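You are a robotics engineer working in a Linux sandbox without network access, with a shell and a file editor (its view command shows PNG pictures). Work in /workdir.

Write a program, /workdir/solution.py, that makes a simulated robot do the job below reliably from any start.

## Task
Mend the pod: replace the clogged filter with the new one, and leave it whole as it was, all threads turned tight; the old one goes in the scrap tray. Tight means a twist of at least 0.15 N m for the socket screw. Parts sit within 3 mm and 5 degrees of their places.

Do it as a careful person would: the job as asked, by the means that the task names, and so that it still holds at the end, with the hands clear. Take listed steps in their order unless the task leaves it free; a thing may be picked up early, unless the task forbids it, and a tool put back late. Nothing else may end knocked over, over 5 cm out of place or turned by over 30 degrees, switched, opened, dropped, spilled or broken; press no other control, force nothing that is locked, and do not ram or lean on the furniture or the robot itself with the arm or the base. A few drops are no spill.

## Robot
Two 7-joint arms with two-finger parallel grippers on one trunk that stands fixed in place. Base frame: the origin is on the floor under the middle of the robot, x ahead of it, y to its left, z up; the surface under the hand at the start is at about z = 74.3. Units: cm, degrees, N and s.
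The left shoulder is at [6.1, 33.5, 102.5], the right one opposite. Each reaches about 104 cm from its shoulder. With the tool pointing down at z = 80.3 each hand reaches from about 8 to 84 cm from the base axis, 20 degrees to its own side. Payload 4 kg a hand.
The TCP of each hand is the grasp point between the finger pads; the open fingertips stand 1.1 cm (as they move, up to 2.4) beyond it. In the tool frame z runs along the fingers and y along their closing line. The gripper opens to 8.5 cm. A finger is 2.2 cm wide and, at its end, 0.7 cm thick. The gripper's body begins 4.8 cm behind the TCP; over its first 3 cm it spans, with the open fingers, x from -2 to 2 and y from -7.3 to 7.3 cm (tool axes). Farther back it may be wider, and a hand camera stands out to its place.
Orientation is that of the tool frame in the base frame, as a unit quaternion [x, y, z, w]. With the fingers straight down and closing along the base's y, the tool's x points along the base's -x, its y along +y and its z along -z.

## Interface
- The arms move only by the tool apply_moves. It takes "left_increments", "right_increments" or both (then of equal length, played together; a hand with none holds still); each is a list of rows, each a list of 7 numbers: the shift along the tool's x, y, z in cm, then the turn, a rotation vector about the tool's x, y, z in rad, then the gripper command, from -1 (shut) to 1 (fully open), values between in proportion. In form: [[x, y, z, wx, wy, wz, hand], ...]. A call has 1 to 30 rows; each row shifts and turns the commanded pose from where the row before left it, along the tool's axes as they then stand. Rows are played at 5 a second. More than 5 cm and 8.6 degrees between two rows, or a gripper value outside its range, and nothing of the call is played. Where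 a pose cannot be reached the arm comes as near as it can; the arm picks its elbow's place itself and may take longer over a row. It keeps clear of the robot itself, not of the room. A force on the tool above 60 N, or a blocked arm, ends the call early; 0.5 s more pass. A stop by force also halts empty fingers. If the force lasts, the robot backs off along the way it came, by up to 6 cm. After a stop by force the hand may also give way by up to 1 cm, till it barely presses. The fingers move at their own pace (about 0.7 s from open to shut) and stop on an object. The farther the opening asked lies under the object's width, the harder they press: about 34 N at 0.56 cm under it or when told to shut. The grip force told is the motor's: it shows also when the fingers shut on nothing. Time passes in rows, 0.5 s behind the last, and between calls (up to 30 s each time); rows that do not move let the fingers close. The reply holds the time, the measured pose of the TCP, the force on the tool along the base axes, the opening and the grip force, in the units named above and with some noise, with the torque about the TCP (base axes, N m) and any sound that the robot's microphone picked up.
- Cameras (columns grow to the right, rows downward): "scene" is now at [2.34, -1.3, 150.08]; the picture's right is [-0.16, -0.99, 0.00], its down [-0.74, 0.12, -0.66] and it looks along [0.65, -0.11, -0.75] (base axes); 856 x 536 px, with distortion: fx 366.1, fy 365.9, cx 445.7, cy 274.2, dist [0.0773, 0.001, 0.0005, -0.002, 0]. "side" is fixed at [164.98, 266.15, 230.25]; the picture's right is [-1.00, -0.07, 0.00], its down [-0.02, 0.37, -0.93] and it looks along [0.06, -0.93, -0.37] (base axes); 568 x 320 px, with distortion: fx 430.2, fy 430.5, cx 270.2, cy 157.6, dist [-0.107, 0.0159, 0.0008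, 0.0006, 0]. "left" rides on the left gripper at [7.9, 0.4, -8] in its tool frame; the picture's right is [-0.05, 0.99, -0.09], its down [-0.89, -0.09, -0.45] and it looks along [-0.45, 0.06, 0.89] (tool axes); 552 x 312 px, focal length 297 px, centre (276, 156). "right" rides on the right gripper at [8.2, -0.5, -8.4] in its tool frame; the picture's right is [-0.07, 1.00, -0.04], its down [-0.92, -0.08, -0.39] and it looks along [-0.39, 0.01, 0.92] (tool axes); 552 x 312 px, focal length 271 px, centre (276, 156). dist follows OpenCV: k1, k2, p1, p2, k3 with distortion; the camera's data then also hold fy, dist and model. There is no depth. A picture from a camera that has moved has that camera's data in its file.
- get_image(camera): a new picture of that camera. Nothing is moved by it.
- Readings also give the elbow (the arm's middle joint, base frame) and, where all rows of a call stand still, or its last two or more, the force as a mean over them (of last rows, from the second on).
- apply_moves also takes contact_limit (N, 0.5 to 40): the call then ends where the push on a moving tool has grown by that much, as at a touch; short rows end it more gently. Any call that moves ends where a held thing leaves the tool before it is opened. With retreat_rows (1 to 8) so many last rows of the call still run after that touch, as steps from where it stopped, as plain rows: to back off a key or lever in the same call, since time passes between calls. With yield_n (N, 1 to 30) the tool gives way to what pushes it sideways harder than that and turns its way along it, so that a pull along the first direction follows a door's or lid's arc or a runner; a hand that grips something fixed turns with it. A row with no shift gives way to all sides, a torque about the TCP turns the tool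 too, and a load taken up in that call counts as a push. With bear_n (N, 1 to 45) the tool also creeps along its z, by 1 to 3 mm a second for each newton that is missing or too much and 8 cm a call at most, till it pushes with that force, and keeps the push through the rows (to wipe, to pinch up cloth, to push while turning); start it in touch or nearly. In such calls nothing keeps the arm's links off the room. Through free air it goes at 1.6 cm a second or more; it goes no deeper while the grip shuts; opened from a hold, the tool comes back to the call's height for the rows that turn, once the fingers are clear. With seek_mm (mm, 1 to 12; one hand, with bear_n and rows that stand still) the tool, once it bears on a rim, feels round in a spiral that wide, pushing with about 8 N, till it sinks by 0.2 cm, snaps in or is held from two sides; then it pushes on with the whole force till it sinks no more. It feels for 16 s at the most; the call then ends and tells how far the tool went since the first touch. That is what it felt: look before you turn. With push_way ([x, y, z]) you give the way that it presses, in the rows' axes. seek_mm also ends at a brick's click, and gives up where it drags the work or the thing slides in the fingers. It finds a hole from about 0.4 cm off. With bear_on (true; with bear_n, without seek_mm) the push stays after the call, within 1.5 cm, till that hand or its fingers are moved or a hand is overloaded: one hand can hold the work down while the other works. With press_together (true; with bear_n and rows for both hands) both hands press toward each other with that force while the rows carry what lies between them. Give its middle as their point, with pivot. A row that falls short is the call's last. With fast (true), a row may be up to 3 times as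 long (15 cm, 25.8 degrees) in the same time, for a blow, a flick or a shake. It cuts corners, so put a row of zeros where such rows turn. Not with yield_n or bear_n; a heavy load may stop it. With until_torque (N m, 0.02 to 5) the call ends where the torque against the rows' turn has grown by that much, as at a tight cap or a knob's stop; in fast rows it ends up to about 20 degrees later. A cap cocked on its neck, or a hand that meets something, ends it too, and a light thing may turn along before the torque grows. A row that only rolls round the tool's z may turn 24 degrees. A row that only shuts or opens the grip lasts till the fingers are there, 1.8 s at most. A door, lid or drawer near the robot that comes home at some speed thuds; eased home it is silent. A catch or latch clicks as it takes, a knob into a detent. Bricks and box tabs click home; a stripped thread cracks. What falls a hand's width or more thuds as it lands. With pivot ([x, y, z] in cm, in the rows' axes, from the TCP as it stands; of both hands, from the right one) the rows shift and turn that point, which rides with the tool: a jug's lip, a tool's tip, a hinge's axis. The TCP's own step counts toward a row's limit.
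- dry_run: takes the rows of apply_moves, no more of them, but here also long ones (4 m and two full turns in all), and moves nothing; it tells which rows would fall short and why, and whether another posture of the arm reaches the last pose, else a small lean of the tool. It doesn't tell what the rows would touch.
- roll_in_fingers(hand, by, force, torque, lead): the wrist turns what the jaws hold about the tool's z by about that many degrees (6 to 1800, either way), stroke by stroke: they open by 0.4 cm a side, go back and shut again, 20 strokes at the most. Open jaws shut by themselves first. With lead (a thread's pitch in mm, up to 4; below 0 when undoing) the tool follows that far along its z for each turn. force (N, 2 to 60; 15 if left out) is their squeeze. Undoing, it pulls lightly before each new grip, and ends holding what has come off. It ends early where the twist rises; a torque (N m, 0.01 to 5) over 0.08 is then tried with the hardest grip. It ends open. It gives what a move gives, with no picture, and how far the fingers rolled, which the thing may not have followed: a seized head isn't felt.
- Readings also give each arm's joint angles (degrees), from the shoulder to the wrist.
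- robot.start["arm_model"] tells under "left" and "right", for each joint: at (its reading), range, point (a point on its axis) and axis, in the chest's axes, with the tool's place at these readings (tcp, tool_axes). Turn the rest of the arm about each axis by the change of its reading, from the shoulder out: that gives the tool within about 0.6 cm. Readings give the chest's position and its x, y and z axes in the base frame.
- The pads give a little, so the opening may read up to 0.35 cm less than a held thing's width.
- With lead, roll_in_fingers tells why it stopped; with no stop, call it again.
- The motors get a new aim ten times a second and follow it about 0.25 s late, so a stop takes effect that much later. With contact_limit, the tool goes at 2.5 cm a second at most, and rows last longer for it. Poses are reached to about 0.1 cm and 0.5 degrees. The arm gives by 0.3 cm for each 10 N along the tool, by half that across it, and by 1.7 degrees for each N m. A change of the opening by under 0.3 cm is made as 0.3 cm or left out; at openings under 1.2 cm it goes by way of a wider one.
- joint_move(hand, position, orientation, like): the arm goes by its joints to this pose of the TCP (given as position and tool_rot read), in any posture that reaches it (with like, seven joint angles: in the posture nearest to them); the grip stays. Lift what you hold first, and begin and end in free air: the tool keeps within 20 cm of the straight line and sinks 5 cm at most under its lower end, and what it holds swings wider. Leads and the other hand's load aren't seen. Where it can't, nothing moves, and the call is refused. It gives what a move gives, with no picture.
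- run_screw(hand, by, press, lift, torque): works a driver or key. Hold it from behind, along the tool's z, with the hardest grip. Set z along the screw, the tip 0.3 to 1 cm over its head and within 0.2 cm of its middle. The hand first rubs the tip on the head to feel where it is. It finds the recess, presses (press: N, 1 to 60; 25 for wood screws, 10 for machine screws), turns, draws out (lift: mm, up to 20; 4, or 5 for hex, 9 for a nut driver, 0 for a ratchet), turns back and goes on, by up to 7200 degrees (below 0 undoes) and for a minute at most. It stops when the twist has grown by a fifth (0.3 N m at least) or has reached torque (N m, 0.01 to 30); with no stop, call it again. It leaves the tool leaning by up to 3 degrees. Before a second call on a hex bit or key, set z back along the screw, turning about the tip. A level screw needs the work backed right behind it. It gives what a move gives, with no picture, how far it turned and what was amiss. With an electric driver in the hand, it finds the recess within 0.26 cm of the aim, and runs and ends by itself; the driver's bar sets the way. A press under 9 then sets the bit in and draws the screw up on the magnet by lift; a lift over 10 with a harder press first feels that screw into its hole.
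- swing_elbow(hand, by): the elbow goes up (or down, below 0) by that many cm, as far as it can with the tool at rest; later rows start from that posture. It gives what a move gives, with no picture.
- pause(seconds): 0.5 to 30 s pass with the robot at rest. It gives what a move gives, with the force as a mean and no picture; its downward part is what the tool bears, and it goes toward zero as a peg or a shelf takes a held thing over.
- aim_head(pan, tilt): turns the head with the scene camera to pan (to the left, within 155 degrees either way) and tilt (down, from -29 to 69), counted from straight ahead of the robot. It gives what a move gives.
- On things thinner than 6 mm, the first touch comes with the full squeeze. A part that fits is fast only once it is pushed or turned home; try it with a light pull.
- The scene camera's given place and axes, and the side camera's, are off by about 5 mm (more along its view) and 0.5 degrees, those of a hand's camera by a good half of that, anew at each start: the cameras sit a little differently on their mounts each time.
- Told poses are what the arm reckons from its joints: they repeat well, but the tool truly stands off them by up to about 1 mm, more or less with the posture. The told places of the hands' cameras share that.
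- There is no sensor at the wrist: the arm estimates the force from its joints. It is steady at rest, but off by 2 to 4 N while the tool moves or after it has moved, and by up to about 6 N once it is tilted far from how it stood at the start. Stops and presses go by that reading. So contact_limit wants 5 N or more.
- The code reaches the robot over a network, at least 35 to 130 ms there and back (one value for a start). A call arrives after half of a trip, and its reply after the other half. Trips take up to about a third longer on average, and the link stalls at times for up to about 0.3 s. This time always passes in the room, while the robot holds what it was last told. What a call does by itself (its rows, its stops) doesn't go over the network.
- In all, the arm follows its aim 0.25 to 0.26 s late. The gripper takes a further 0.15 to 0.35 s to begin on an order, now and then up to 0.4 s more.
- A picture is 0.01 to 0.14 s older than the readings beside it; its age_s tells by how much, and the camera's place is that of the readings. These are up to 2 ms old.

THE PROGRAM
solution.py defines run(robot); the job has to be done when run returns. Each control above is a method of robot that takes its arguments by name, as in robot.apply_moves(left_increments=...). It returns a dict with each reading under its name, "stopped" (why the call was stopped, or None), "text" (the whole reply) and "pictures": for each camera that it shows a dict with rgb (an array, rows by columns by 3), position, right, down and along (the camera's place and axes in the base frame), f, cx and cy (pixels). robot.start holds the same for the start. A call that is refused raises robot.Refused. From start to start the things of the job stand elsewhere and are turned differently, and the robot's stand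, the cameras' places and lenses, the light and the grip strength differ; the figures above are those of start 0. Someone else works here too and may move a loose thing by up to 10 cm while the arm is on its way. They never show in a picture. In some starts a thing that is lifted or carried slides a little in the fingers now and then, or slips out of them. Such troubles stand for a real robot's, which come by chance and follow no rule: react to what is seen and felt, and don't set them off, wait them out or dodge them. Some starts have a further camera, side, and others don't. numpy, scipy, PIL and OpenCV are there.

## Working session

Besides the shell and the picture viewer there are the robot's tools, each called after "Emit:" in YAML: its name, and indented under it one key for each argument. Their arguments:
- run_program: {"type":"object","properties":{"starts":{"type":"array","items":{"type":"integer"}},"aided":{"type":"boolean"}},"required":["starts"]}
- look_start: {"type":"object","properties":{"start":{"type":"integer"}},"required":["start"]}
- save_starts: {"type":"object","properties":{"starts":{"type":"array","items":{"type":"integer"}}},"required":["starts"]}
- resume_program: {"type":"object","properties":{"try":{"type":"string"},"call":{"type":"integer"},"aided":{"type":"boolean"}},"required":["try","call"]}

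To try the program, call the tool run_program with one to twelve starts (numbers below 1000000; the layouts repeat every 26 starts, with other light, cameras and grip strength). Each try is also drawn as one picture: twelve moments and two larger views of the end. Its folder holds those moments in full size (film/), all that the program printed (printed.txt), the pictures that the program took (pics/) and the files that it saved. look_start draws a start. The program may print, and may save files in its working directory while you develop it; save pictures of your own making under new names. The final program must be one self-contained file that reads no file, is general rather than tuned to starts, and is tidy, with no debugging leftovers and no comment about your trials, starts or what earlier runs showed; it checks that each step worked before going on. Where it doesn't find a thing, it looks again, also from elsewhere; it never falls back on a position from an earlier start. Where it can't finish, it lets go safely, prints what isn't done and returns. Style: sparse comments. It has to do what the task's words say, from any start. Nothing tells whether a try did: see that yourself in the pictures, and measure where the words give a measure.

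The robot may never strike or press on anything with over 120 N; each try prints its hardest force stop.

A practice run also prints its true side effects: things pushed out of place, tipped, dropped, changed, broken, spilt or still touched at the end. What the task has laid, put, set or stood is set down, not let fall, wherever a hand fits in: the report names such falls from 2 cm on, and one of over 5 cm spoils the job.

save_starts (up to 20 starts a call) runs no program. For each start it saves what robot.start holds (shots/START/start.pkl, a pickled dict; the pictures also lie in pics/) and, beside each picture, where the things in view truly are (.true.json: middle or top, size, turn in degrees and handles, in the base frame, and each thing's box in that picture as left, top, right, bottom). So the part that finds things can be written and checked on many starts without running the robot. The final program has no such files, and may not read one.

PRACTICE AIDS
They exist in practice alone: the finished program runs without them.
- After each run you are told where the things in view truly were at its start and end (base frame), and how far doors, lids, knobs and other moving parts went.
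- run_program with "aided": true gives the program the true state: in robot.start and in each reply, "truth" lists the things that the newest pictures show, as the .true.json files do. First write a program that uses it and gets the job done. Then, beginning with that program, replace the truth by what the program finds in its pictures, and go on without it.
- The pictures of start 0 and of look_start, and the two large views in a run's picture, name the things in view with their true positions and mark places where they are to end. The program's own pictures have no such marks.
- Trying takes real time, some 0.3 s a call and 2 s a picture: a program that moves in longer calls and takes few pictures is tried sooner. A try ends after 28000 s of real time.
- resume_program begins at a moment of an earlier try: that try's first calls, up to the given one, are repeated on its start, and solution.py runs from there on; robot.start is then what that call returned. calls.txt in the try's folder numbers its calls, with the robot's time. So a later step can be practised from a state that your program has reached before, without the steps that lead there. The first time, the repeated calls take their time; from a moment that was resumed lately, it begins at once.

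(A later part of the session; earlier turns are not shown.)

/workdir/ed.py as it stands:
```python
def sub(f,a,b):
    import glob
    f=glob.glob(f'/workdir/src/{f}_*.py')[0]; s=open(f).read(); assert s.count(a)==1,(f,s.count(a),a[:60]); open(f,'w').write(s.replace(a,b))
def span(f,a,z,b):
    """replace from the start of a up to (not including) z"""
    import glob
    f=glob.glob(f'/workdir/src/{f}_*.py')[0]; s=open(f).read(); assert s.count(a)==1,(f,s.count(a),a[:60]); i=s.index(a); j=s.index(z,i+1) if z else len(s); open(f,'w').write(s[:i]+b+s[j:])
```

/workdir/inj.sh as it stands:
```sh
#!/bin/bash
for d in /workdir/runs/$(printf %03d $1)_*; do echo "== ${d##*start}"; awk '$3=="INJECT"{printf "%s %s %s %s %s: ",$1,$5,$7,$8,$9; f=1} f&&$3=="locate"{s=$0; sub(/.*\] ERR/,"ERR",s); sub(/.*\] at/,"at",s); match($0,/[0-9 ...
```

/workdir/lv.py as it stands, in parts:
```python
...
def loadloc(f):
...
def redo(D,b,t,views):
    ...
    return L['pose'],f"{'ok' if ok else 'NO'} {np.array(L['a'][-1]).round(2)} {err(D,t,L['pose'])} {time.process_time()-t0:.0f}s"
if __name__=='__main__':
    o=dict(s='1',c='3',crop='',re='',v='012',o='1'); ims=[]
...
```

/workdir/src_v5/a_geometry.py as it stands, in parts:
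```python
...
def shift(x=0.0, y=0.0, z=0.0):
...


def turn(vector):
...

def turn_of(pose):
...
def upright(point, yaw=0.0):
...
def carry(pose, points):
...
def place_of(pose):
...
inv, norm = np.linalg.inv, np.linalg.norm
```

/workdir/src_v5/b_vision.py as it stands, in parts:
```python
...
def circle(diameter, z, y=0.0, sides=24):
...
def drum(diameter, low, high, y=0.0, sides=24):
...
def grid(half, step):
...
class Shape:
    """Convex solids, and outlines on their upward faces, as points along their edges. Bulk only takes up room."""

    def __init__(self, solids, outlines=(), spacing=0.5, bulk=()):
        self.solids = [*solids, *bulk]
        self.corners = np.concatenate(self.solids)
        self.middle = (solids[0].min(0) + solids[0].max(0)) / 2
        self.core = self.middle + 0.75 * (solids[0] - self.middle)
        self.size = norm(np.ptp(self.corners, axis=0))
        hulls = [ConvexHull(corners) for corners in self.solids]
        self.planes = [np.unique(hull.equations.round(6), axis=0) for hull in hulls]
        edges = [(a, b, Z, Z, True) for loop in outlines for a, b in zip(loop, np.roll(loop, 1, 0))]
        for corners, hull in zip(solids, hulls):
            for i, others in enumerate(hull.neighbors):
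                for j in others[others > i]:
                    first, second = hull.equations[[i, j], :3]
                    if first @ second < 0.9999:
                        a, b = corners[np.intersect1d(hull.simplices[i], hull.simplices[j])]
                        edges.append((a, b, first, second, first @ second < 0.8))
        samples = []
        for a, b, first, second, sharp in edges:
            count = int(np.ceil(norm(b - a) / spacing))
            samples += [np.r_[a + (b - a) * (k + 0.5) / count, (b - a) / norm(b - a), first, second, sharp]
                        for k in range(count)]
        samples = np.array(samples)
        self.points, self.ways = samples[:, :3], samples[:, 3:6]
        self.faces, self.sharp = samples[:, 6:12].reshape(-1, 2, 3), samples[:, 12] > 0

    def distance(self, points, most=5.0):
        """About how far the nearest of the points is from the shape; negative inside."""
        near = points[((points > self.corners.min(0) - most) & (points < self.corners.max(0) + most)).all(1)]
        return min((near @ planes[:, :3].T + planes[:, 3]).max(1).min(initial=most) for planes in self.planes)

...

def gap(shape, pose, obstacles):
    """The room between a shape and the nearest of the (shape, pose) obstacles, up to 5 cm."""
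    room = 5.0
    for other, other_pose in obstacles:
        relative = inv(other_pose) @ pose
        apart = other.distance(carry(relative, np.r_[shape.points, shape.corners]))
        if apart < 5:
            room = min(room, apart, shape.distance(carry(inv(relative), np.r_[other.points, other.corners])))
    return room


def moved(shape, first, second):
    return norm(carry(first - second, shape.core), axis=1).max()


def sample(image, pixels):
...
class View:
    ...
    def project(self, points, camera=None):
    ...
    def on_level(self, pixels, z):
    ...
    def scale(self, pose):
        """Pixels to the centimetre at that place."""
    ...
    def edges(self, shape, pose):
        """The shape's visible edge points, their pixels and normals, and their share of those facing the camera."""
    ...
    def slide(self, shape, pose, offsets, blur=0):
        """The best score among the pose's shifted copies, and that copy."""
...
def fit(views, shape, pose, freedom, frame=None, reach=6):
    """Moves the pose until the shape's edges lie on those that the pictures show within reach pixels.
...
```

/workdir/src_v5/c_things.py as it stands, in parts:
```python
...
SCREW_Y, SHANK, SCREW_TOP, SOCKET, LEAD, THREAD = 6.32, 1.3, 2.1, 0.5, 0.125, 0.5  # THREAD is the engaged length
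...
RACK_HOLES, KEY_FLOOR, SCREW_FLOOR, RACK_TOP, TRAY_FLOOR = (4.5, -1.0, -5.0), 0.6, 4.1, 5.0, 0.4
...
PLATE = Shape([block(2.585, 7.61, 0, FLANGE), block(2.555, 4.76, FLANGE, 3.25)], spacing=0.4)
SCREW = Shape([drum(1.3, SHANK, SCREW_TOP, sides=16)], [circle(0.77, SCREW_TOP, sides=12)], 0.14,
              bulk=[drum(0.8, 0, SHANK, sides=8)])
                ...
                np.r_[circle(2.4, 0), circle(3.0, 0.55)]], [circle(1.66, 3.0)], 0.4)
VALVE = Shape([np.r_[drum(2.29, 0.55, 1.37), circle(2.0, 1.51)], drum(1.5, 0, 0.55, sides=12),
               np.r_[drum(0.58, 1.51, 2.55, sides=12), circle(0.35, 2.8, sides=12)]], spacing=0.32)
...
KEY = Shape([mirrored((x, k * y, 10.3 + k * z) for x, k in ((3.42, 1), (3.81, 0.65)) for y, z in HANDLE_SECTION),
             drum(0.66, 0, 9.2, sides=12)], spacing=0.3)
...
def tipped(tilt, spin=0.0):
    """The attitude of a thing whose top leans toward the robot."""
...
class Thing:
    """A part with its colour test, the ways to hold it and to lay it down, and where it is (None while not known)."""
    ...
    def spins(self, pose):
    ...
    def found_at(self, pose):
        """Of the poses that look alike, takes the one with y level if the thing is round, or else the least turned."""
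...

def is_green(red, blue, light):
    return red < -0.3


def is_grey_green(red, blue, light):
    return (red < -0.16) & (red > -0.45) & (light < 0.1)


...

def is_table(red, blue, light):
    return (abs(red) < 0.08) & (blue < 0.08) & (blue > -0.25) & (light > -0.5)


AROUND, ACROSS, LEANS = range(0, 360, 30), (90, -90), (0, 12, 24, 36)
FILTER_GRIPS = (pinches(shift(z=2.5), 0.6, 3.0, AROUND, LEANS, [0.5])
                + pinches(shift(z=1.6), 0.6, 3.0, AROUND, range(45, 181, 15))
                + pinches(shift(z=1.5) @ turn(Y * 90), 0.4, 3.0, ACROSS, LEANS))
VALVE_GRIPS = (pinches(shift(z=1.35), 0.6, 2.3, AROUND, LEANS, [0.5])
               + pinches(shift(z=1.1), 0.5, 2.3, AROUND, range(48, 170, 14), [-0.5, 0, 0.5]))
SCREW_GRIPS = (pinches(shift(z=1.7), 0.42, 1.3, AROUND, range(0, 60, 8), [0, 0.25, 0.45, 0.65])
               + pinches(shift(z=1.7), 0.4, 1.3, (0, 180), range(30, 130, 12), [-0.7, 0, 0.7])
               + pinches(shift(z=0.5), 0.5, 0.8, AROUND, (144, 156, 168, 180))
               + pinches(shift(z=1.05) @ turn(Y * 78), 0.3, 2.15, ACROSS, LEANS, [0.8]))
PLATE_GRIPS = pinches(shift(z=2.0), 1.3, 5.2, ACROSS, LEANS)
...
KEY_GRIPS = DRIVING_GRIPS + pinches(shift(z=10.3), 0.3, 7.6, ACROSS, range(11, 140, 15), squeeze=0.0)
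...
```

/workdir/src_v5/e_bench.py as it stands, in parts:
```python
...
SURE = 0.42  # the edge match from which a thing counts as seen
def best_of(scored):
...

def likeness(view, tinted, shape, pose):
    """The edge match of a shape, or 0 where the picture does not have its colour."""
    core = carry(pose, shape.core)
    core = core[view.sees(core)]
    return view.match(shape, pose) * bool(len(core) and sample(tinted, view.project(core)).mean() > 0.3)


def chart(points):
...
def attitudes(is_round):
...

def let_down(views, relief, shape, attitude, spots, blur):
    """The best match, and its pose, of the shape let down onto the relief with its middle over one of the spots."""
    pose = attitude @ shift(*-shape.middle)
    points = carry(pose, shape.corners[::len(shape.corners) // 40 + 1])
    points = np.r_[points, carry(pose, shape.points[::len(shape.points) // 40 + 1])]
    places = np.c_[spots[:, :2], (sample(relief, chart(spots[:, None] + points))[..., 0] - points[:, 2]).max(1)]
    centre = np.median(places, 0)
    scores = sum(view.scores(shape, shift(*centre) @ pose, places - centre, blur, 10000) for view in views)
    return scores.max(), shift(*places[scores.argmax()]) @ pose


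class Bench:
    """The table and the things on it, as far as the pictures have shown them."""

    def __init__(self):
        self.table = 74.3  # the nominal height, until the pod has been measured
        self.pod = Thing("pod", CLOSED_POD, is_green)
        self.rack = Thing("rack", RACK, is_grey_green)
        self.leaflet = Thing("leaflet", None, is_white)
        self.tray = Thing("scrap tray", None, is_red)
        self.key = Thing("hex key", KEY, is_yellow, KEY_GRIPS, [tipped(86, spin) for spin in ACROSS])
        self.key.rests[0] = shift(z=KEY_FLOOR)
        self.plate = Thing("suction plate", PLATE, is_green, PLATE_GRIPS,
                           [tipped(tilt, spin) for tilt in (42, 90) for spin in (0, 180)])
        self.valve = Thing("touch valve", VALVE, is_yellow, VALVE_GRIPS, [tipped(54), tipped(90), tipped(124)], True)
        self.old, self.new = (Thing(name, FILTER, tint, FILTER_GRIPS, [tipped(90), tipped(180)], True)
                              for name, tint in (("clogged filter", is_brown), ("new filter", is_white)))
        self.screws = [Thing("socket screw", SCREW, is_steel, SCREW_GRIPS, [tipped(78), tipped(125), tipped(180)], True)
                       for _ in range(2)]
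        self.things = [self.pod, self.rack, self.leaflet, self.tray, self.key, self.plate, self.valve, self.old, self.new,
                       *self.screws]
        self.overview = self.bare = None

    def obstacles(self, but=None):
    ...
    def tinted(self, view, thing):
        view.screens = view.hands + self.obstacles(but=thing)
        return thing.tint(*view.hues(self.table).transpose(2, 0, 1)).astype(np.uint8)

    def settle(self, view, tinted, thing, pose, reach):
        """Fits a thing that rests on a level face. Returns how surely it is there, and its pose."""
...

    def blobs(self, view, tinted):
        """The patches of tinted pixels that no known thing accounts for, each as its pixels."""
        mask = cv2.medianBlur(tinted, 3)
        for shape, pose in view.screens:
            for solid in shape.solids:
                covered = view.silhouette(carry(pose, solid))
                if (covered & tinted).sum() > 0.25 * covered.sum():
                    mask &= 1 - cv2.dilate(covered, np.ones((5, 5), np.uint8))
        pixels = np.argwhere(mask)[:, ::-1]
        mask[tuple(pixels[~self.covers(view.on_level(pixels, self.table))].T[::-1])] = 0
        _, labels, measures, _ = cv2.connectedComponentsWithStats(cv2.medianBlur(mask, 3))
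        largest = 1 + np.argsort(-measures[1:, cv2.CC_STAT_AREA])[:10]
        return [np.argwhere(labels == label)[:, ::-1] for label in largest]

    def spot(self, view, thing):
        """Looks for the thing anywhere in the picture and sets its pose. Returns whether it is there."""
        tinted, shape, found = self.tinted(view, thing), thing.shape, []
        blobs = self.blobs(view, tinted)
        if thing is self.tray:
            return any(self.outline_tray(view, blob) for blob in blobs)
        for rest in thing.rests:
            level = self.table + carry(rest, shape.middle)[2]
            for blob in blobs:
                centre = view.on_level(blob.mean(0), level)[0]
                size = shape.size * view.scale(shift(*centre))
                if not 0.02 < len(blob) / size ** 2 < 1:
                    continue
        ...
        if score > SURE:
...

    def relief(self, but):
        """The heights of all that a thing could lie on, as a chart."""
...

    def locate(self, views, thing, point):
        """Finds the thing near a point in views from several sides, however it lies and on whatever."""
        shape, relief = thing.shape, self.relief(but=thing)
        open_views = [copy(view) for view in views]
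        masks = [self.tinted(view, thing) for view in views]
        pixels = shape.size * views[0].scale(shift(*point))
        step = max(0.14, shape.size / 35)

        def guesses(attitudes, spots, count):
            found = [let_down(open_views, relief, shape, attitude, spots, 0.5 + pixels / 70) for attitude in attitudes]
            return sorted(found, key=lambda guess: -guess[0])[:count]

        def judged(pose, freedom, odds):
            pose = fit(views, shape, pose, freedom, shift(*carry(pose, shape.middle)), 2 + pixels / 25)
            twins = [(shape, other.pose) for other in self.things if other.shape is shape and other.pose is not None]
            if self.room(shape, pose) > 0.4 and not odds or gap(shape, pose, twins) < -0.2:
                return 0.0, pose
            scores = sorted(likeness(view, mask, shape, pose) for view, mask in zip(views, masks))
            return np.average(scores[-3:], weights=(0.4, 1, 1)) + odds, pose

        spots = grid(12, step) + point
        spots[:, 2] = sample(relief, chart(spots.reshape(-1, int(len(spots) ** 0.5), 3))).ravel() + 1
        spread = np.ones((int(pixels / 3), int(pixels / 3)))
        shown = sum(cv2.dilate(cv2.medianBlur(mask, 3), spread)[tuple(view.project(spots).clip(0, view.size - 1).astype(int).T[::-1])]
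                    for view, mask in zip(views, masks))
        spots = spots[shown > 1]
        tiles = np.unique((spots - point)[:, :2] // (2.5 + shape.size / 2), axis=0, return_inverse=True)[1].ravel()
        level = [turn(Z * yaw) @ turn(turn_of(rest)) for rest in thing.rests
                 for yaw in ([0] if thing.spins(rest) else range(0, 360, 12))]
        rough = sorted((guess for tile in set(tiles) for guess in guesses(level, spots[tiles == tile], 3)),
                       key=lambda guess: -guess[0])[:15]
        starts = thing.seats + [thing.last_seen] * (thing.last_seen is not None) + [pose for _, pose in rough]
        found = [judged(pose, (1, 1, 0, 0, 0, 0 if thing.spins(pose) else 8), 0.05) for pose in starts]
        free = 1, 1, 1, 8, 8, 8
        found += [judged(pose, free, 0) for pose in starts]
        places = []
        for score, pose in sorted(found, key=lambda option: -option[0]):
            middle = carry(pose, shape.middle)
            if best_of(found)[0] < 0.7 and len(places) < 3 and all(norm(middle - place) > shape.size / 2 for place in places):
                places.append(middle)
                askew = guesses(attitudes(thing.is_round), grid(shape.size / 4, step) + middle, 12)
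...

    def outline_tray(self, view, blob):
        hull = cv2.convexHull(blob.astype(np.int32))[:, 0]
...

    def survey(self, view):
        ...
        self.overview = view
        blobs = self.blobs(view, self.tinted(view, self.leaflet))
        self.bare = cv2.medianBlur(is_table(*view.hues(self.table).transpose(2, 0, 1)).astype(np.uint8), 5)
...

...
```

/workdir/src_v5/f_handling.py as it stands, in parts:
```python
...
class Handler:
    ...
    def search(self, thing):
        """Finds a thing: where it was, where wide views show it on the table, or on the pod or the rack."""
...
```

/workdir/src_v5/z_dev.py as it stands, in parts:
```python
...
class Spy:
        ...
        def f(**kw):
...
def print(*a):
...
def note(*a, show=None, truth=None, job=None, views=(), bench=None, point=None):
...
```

View /workdir/pics/a.png

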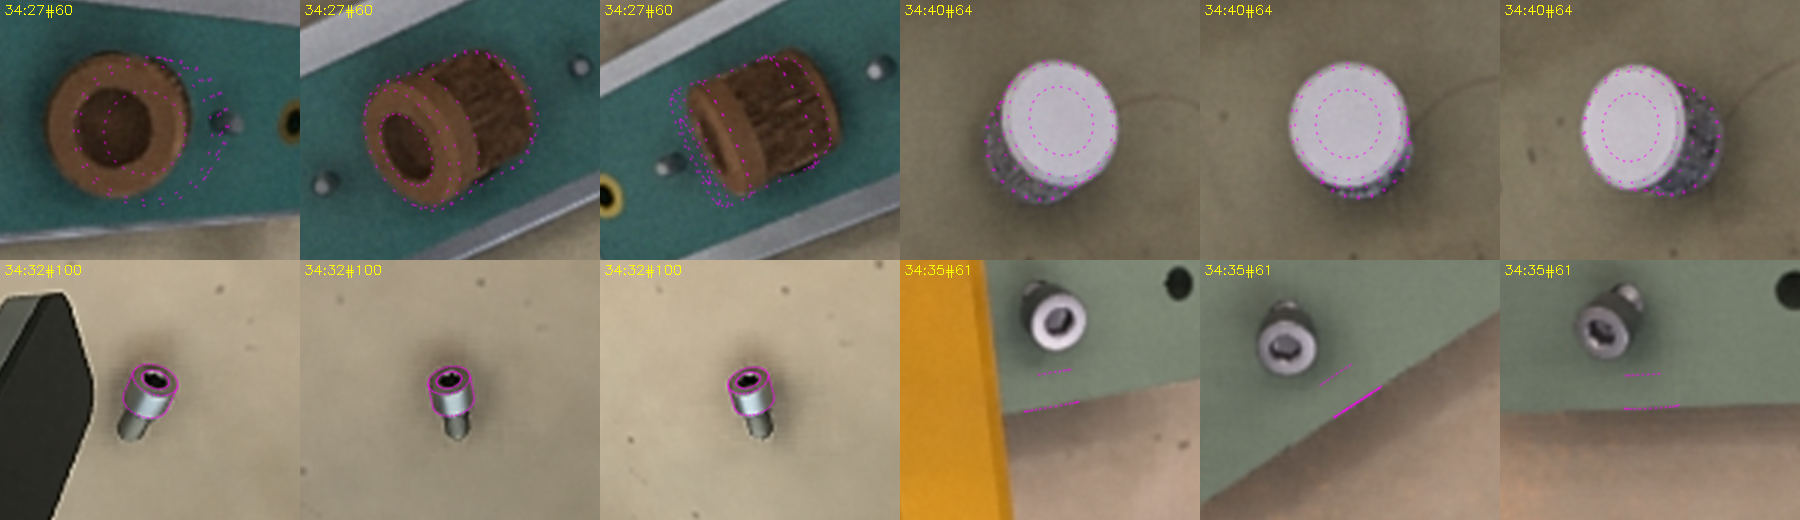

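```bash
cd /workdir && cat > e1.py <<'EOF'
from ed import *
span('c','SCREW = Shape','VALVE = Shape','''SCREW = Shape([drum(1.3, SHANK, SCREW_TOP, sides=16), np.r_[circle(0.5, 0, sides=12), drum(0.76, 0.2, SHANK, sides=12)]],
              [circle(0.77, SCREW_TOP, sides=12)], 0.14)
FILTER = Shape([np.r_[drum(3.0, 2.28, 2.86), circle(2.72, 3.0)], drum(2.9, 0.4, 2.28),
                np.r_[circle(2.72, 0), drum(3.0, 0.14, 0.4)]], [circle(1.66, 3.0)], 0.4)
''')
span('b','    """Convex solids, and outlines','        self.middle','''    """Convex solids, and outlines on their upward faces, as points along their edges."""

    def __init__(self, solids, outlines=(), spacing=0.5):
        self.solids, self.corners = solids, np.concatenate(solids)
''')
sub('b','for corners in self.solids]','for corners in solids]')
span('b','def gap(','def moved','''def gap(shape, pose, obstacles, most=5.0):
    """The room between a shape and the nearest of the (shape, pose) obstacles."""
    room = most
    for other, other_pose in obstacles:
        relative = inv(other_pose) @ pose
        apart = other.distance(carry(relative, np.r_[shape.points, shape.corners]), most)
        if apart < most:
            room = min(room, apart, shape.distance(carry(inv(relative), np.r_[other.points, other.corners]), most))
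    return room


''')
sub('b','def distance(self, points, most=5.0)','def distance(self, points, most)')
span('c','def is_green','def is_table','''# A tint is about 1 for the usual colour of a thing, and 0 for that of the table.

def green(red, blue, light):
    return -red / 0.4


def grey_green(red, blue, light):
    return -red / 0.22 * (light < 0.1)


def scarlet(red, blue, light):
    return red / 0.58 * (blue > -0.3)


def white(red, blue, light):
    return (blue - red) / 0.2 * (red > -0.24) * (light > -0.8)


def yellow(red, blue, light):
    return -blue / 0.7


def brown(red, blue, light):
    return (red - blue) / 0.3 * (red > 0) * (red < 0.45)


def steel(red, blue, light):
    return (blue - red) / 0.2 * (red > -0.35) * (blue > 0)


''')
for a,b in (('CLOSED_POD, is_green','CLOSED_POD, green'),('is_grey_green','grey_green'),('None, is_white','None, white'),('is_red','scarlet')): sub('e',a,b)
span('e','        self.key = Thing','        self.overview = self.bare','''        self.key = Thing("hex key", KEY, yellow, KEY_GRIPS,
                         [tipped(tilt, spin) for tilt in (86, 135) for spin in ACROSS] + [tipped(180)])
        self.key.rests[0] = shift(z=KEY_FLOOR)
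        self.plate = Thing("suction plate", PLATE, green, PLATE_GRIPS,
                           [tipped(tilt, spin) for tilt in (42, 90) for spin in (0, 180)])
        self.valve = Thing("touch valve", VALVE, brown, VALVE_GRIPS, [tipped(49), tipped(90), tipped(125)], True)
        self.old, self.new = (Thing(name, FILTER, tint, FILTER_GRIPS, [tipped(90), tipped(180)], True)
                              for name, tint in (("clogged filter", brown), ("new filter", white)))
        self.screws = [Thing("socket screw", SCREW, steel, SCREW_GRIPS, [tipped(76), tipped(125), tipped(180)], True)
                       for _ in range(2)]
        self.things = [self.pod, self.rack, self.leaflet, self.tray, self.key, self.plate, self.valve, self.old,
                       self.new, *self.screws]
''')
sub('e','sample(tinted, view.project(core)).mean() > 0.3)','(sample(tinted, view.project(core)) > 0.3).mean() > 0.3)')
sub('e','transpose(2, 0, 1)).astype(np.uint8)\n\n    def settle','transpose(2, 0, 1)).astype(np.float32)\n\n    def settle')
span('e','    def blobs(','        for shape, pose in view.screens','''    def blobs(self, view, tinted):
        """The patches of tinted pixels that no known thing accounts for, each as its pixels."""
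        mask = cv2.medianBlur(tinted.astype(np.uint8), 3)
''')
span('e','    def spot(','    def relief','''    def spot(self, view, thing, least=SURE):
        """Looks for the thing anywhere in the picture and sets its pose. Returns whether it matches that well."""
        tinted, shape, found, middles = self.tinted(view, thing), thing.shape, [], []
        blobs = [blob for level in (0.6, 1.0, 0.35) for blob in self.blobs(view, tinted > level)]
        if thing is self.tray:
            return any(self.outline_tray(view, blob) for blob in blobs)
        for blob in blobs:
            middle = blob.mean(0)
            size = shape.size * view.scale(shift(*view.on_level(middle, self.table + shape.middle[2] / 2)[0]))
            if not 0.02 < len(blob) / size ** 2 < 1 or any(norm(middle - other) < size / 10 for other in middles):
                continue
            middles.append(middle)
            for rest in thing.rests:
                centre = view.on_level(middle, self.table + carry(rest, shape.middle)[2])[0]
                yaws = [0] if thing.spins(rest) else range(-90, 270 if thing.is_round else 90, 10)
                poses = [upright(centre, yaw) @ shift(*-carry(rest, shape.middle)) @ rest for yaw in yaws]
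                offsets = grid(1 + shape.size / 8, shape.size / 40)
                guesses = best_few((view.slide(shape, pose, offsets, size / 80) for pose in poses), 3)
                found += [self.settle(view, tinted, thing, pose, 2 + size / 30) for _, pose in guesses]
        others = [] if thing in (self.key, self.rack) else self.obstacles(but=thing)
        found = [(score - 0.1 * (abs(pose[2, 2]) < 0.9), pose) for score, pose in found
                 if score > least and gap(shape, pose, others) > -0.3]
        score, pose = best_of(found + [(0, None)])
        note("spot", thing.name, len(middles), sorted({round(f[0], 2) for f in found})[-3:], show=(view, thing, pose))  #DEV
        if score > least:
            thing.found_at(pose)
        return score > least

''')
sub('e','''def likeness(''','''def best_few(scored, count):
    return sorted(scored, key=lambda pair: -pair[0])[:count]


def likeness(''')
span('e','def let_down','class Bench','''def let_down(views, relief, shape, attitude, spots, blur):
    """The best match, and its pose, of the shape over one of the spots, whose z tells its height over the relief."""
    pose = attitude @ shift(*-shape.middle)
    points = carry(pose, shape.corners[::len(shape.corners) // 40 + 1])
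    points = np.r_[points, carry(pose, shape.points[::len(shape.points) // 40 + 1])]
    places = spots + (sample(relief, chart(spots[:, None] + points))[..., 0] - points[:, 2]).max(1)[:, None] * Z
    centre = np.median(places, 0)
    scores = sum(view.scores(shape, shift(*centre) @ pose, places - centre, blur, 10000) for view in views)
    return scores.max(), shift(*places[scores.argmax()]) @ pose


''')
span('e','    def locate(','    def outline_tray','''    def locate(self, views, thing, point):
        """Finds the thing near a point in views from several sides, however it lies and on whatever."""
        shape, relief = thing.shape, self.relief(but=thing)
        open_views = [copy(view) for view in views]
        tints = [self.tinted(view, thing) for view in views]
        twins = [(shape, other.pose) for other in self.things if other.shape is shape and other.pose is not None]
        pixels = shape.size * views[0].scale(shift(*point))
        step = max(0.14, shape.size / 35)

        def guesses(attitudes, spots, count):
            blur = 0.5 + pixels / 70
            return best_few((let_down(open_views, relief, shape, each, spots, blur) for each in attitudes), count)

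        def judged(pose, is_level):
            freedom = (1, 1, 0, 0, 0, 0 if thing.spins(pose) else 8) if is_level else (1, 1, 1, 8, 8, 8)
            pose = fit(views, shape, pose, freedom, shift(*carry(pose, shape.middle)), 2 + pixels / 25)
            corners = carry(pose, shape.corners)
            heights = corners[:, 2] - sample(relief, chart(corners))[:, 0]
            if heights.min() > 0.5 and self.room(shape, pose) > 0.4 or np.quantile(heights, 0.7) < 0.4:
                return 0.0, pose
            if gap(shape, pose, twins) < -0.2:
                return 0.0, pose
            scores = sorted(likeness(view, tinted, shape, pose) for view, tinted in zip(views, tints))
            return np.average(scores, weights=(0.4, 1, 1)) + 0.02 * is_level, pose

        spots = grid(12, step) + point * (1, 1, 0)
        tops = spots + (sample(relief, chart(spots.reshape(-1, int(len(spots) ** 0.5), 3))).reshape(-1, 1) + 1) * Z
        spread, shown = np.ones((int(pixels / 3), int(pixels / 3))), 0
        for view, tinted in zip(views, tints):
            columns, rows = view.project(tops).clip(0, view.size - 1).astype(int).T
            shown += cv2.dilate(cv2.medianBlur(tinted, 3), spread)[rows, columns] > 0.4
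        spots = spots[shown > 1]
        tiles = np.unique((spots - point)[:, :2] // (2.5 + shape.size / 2), axis=0, return_inverse=True)[1].ravel()
        level = [turn(Z * yaw) @ turn(turn_of(rest)) for rest in thing.rests
                 for yaw in ([0] if thing.spins(rest) else range(0, 360 if thing.is_round else 180, 12))]
        rough = best_few((guess for tile in set(tiles) for guess in guesses(level, spots[tiles == tile], 3)), 15)
        starts = thing.seats + [thing.last_seen] * (thing.last_seen is not None) + [pose for _, pose in rough]
        found = [judged(pose, is_level) for pose in starts for is_level in (True, False)]
        places = []
        for _, pose in best_few(found, len(found)):
            middle = carry(pose, shape.middle) * (1, 1, 0)
            if best_of(found)[0] > 0.7 or len(places) == 3:
                break
            if all(norm(middle - place) > shape.size / 2 for place in places):
                places.append(middle)
                in_seat = any(norm((place_of(seat) - middle)[:2]) < 2.5 for seat in thing.seats)
                for sunk in (0, 0.5, 1.0) if in_seat and thing.is_round else [0]:
                    askew = guesses(attitudes(thing.is_round), grid(shape.size / 4, step) + middle - sunk * Z, 12)
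                    found += [judged(pose, False) for _, pose in askew]
        score, pose = best_of(found + [(0, None)])
        note("locate", thing.name, len(spots), len(places), sorted({round(f[0], 2) for f in found})[-4:], views=views, bench=self, point=point, show=(views[0], thing, pose))  #DEV
        if score > SURE:
            thing.found_at(pose)
        return score > SURE

''')
sub('e','self.blobs(view, self.tinted(view, self.leaflet))','self.blobs(view, self.tinted(view, self.leaflet) > 0.45)')
EOF
python3 e1.py && cat > allloc.py <<'EOF'
"""allloc.py run [name] : re-run all saved locate cases"""
import sys,glob,re; from lv import *
from multiprocessing import Pool
def one(f):
    D,b,t,views=loadloc(f); old=err(D,t,D['pose']); os=re.search(r'([\d.]+)\]',D['text']); pose,txt=redo(D,b,t,views)
    return f"{f.split('start')[1][:-4]} {t.name[-6:]} {txt} | was {os and os[1]} {old}".replace('0.','.').replace('tilt ','t')
if __name__=='__main__':
    F=[]
    for d in sorted(glob.glob(f'runs/{int(sys.argv[1]):03}_*')):
        for l in open(d+'/log.txt'):
            w=l.split()
            if w[2]=='locate' and (len(sys.argv)<3 or any(n in l for n in sys.argv[2:])): F.append(f"{d}/s{int(w[-1][1:]):03}.pkl")
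    with Pool(2) as p:
        for s in p.imap(one,F): print(s,flush=True)
EOF
grep -c " locate " runs/034_*/log.txt | tr '\n' ' '; OMP_NUM_THREADS=1 timeout 570 python3 allloc.py 34 filter valve screw
```

```text
runs/034_start27/log.txt:8 runs/034_start28/log.txt:17 runs/034_start29/log.txt:4 runs/034_start30/log.txt:0 runs/034_start32/log.txt:17 runs/034_start33/log.txt:18 runs/034_start34/log.txt:11 runs/034_start35/log.txt:10 runs/034_start38/log.txt:12 runs/034_start39/log.txt:11 runs/034_start40/log.txt:12 runs/034_start41/log.txt:55 27/s007 filter ok [.37 .77 .8  .81] err .10 t2/0 4s | was .83 err .12 t0/0
27/s060 filter ok [.59 .6  .61 .76] err .09 t44/44 6s | was .46 err 1.03 t47/44
27/s075 filter ok [.45 .47 .54 .72] err .13 t44/44 6s | was .40 err .93 t90/44
27/s076 filter ok [.75 .76 .8  .81] err .11 t44/44 6s | was .55 err 1.32 t138/44
27/s078 filter ok [.66 .68 .79 .8 ] err .10 t44/44 6s | was .56 err .63 t63/44
27/s084 filter ok [.76 .78 .79 .8 ] err .11 t0/0 4s | was .82 err .10 t0/0
27/s101  screw ok [.52 .55 .58 .79] err .15 t4/0 10s | was .82 err .18 t0/0
27/s108  screw ok [.67 .68 .69 .71] err .08 t2/0 10s | was .74 err .16 t0/0
28/s007 filter ok [.82 .83 .84 .85] err .10 t1/0 3s | was .89 err .16 t0/0
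28/s060  valve ok [.42 .43 .44 .45] err .12 t49/49 10s | was .47 err .13 t54/49
28/s068  valve ok [.43 .44 .46 .49] err 8.63 t143/49 12s | was .47 err .14 t54/49
28/s076  valve ok [.53 .54 .55 .57] err .13 t49/49 9s | was .56 err .13 t54/49
28/s077  valve ok [.48 .49 .5  .51] err .12 t49/49 12s | was .51 err .13 t54/49
28/s085  valve ok [.47 .48 .49 .5 ] err .12 t49/49 12s | was .52 err .11 t54/49
28/s086  valve ok [.48 .49 .5  .51] err .13 t49/49 12s | was .53 err .12 t54/49
28/s087  valve ok [.47 .48 .49 .5 ] err .13 t49/49 12s | was .52 err .13 t54/49
28/s094  valve ok [.44 .45 .46 .47] err .13 t49/49 12s | was .49 err .12 t54/49
28/s103  valve ok [.5  .51 .52 .53] err .12 t49/49 9s | was .53 err .13 t54/49
28/s104  valve ok [.51 .52 .53 .54] err .13 t49/49 12s | was .55 err .14 t54/49
28/s105  valve ok [.48 .49 .5  .51] err .13 t49/49 12s | was .53 err .14 t54/49
28/s106  valve ok [.51 .52 .53 .54] err .12 t49/49 12s | was .55 err .14 t54/49
28/s107  valve ok [.48 .49 .5  .51] err .13 t49/49 12s | was .51 err .14 t54/49
28/s115  valve ok [.44 .45 .46 .47] err .13 t49/49 12s | was .49 err .13 t54/49
28/s124  valve ok [.52 .53 .54 .55] err .11 t49/49 10s | was .54 err .11 t54/49
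28/s125  valve ok [.5  .51 .52 .53] err .14 t49/49 12s | was .54 err .14 t54/49
29/s007 filter ok [.76 .78 .79 .8 ] err .11 t0/0 2s | was .84 err .11 t0/0
29/s051 filter ok [.34 .78 .82 .83] err .12 t0/0 3s | was .84 err .12 t0/0
29/s055 filter ok [.36 .37 .8  .81] err .11 t0/0 4s | was .86 err .11 t0/0
29/s074  screw ok [.49 .58 .74 .76] err .17 t0/0 7s | was .79 err .17 t0/0
32/s007 filter ok [.72 .73 .78 .79] err .08 t0/0 2s | was .82 err .09 t0/0
32/s051  screw ok [.57 .58 .83 .84] err .11 t0/0 9s | was .87 err .11 t0/0
32/s078 filter ok [.38 .76 .77 .81] err .07 t0/0 4s | was .84 err .07 t0/0
32/s100  screw ok [.6  .62 .67 .68] err .08 t76/76 12s | was .74 err .04 t78/76
33/s007 filter ok [.77 .78 .79 .8 ] err .15 t0/0 5s | was .85 err .15 t0/0
33/s071 filter ok [.57 .59 .84 .85] err .12 t0/0 6s | was .88 err .12 t0/0
33/s099  screw ok [.66 .67 .68 .69] err .13 t1/0 10s | was .71 err .12 t0/0
34/s007 filter ok [.76 .77 .8  .81] err .13 t0/0 3s | was .83 err .12 t0/0
35/s007 filter ok [.75 .77 .78 .82] err .27 t173/0 5s | was .83 err .10 t0/0
35/s061  screw ok [.7  .71 .72 .73] err .17 t25/21 9s | was .70 err 1.53 t82/21
35/s062  screw ok [.56 .57 .58 .6 ] err .29 t5/21 10s | was .69 err 1.50 t82/21
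35/s063  screw ok [.57 .58 .59 .6 ] err .27 t6/21 10s | was .69 err 1.49 t82/21
35/s064  screw ok [.57 .58 .59 .6 ] err .26 t6/21 10s | was .69 err 1.48 t82/21
35/s065  screw ok [.58 .59 .6  .61] err .22 t24/21 10s | was .69 err 1.50 t82/21
35/s066  screw ok [.57 .58 .59 .6 ] err .17 t22/21 10s | was .68 err 1.52 t82/21
35/s067  screw ok [.55 .58 .59 .6 ] err .16 t23/21 10s | was .67 err 1.53 t82/21
35/s068  screw ok [.58 .59 .6  .61] err .17 t22/21 11s | was .69 err 1.53 t82/21
35/s069  screw ok [.57 .58 .59 .6 ] err .20 t24/21 10s | was .69 err 1.52 t82/21
38/s007 filter ok [.79 .8  .81 .82] err .11 t2/0 3s | was .85 err .14 t0/0
38/s058  screw ok [.68 .69 .82 .84] err .17 t0/0 10s | was .87 err .17 t0/0
38/s070  valve ok [.49 .5  .52 .53] err .14 t125/125 12s | was .56 err .12 t124/125
38/s071  valve ok [.47 .48 .49 .51] err .17 t131/125 11s | was .52 err .14 t124/125
38/s078  valve ok [.45 .46 .47 .49] err .16 t125/125 11s | was .52 err .14 t124/125
38/s079  valve ok [.44 .45 .47 .48] err .17 t131/125 12s | was .49 err .14 t124/125
38/s095  valve ok [.5  .51 .53 .54] err 1.56 t139/125 9s | was .51 err .10 t126/125
38/s096  valve ok [.44 .46 .49 .57] err 11.20 t141/125 9s | was .46 err .17 t124/125
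38/s097  valve NO [.19 .2  .22 .24] err 1.16 t136/125 8s | was .24 err 1.16 t136/125
39/s007 filter ok [.71 .73 .76 .77] err .08 t0/0 4s | was .81 err .08 t0/0
40/s008 filter ok [.73 .74 .78 .79] err .08 t0/0 5s | was .84 err .08 t0/0
40/s064 filter ok [.33 .6  .72 .75] err .08 t180/180 6s | was .62 err .08 t0/180
40/s066 filter ok [.59 .63 .81 .82] err .18 t179/180 5s | was .62 err .10 t0/180
40/s069 filter ok [.61 .79 .8  .81] err .08 t180/180 5s | was .64 err .08 t0/180
40/s071 filter ok [.6  .63 .81 .82] err .08 t180/180 5s | was .63 err .08 t0/180
40/s074 filter ok [.63 .81 .82 .83] err .09 t180/180 5s | was .65 err .09 t0/180
40/s077 filter ok [.6  .61 .62 .81] err .12 t179/180 5s | was .63 err .09 t0/180
40/s080 filter ok [.6  .61 .8  .81] err .08 t180/180 5s | was .64 err .08 t0/180
40/s083 filter ok [.61 .8  .81 .82] err .08 t180/180 5s | was .64 err .09 t0/180
40/s086 filter ok [.59 .6  .79 .8 ] err .09 t180/180 5s | was .63 err .08 t0/180
41/s007 filter ok [.8  .82 .83 .84] err .12 t0/0 4s | was .88 err .12 t0/0
```

```bash
cd /workdir && python3 lv.py 34:28 68 94 34:38 95 96 re=1 s=4 crop=300x260 c=6
```

```text
34:28 68 ok [0.43 0.44 0.46 0.49] err 8.63 tilt 143/49 12s
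34:28 94 ok [0.44 0.45 0.46 0.47] err 0.13 tilt 49/49 12s
34:38 95 ok [0.5  0.51 0.53 0.54] err 10.56 tilt 139/125 9s
34:38 96 ok [0.44 0.46 0.49 0.57] err 11.20 tilt 141/125 9s
```

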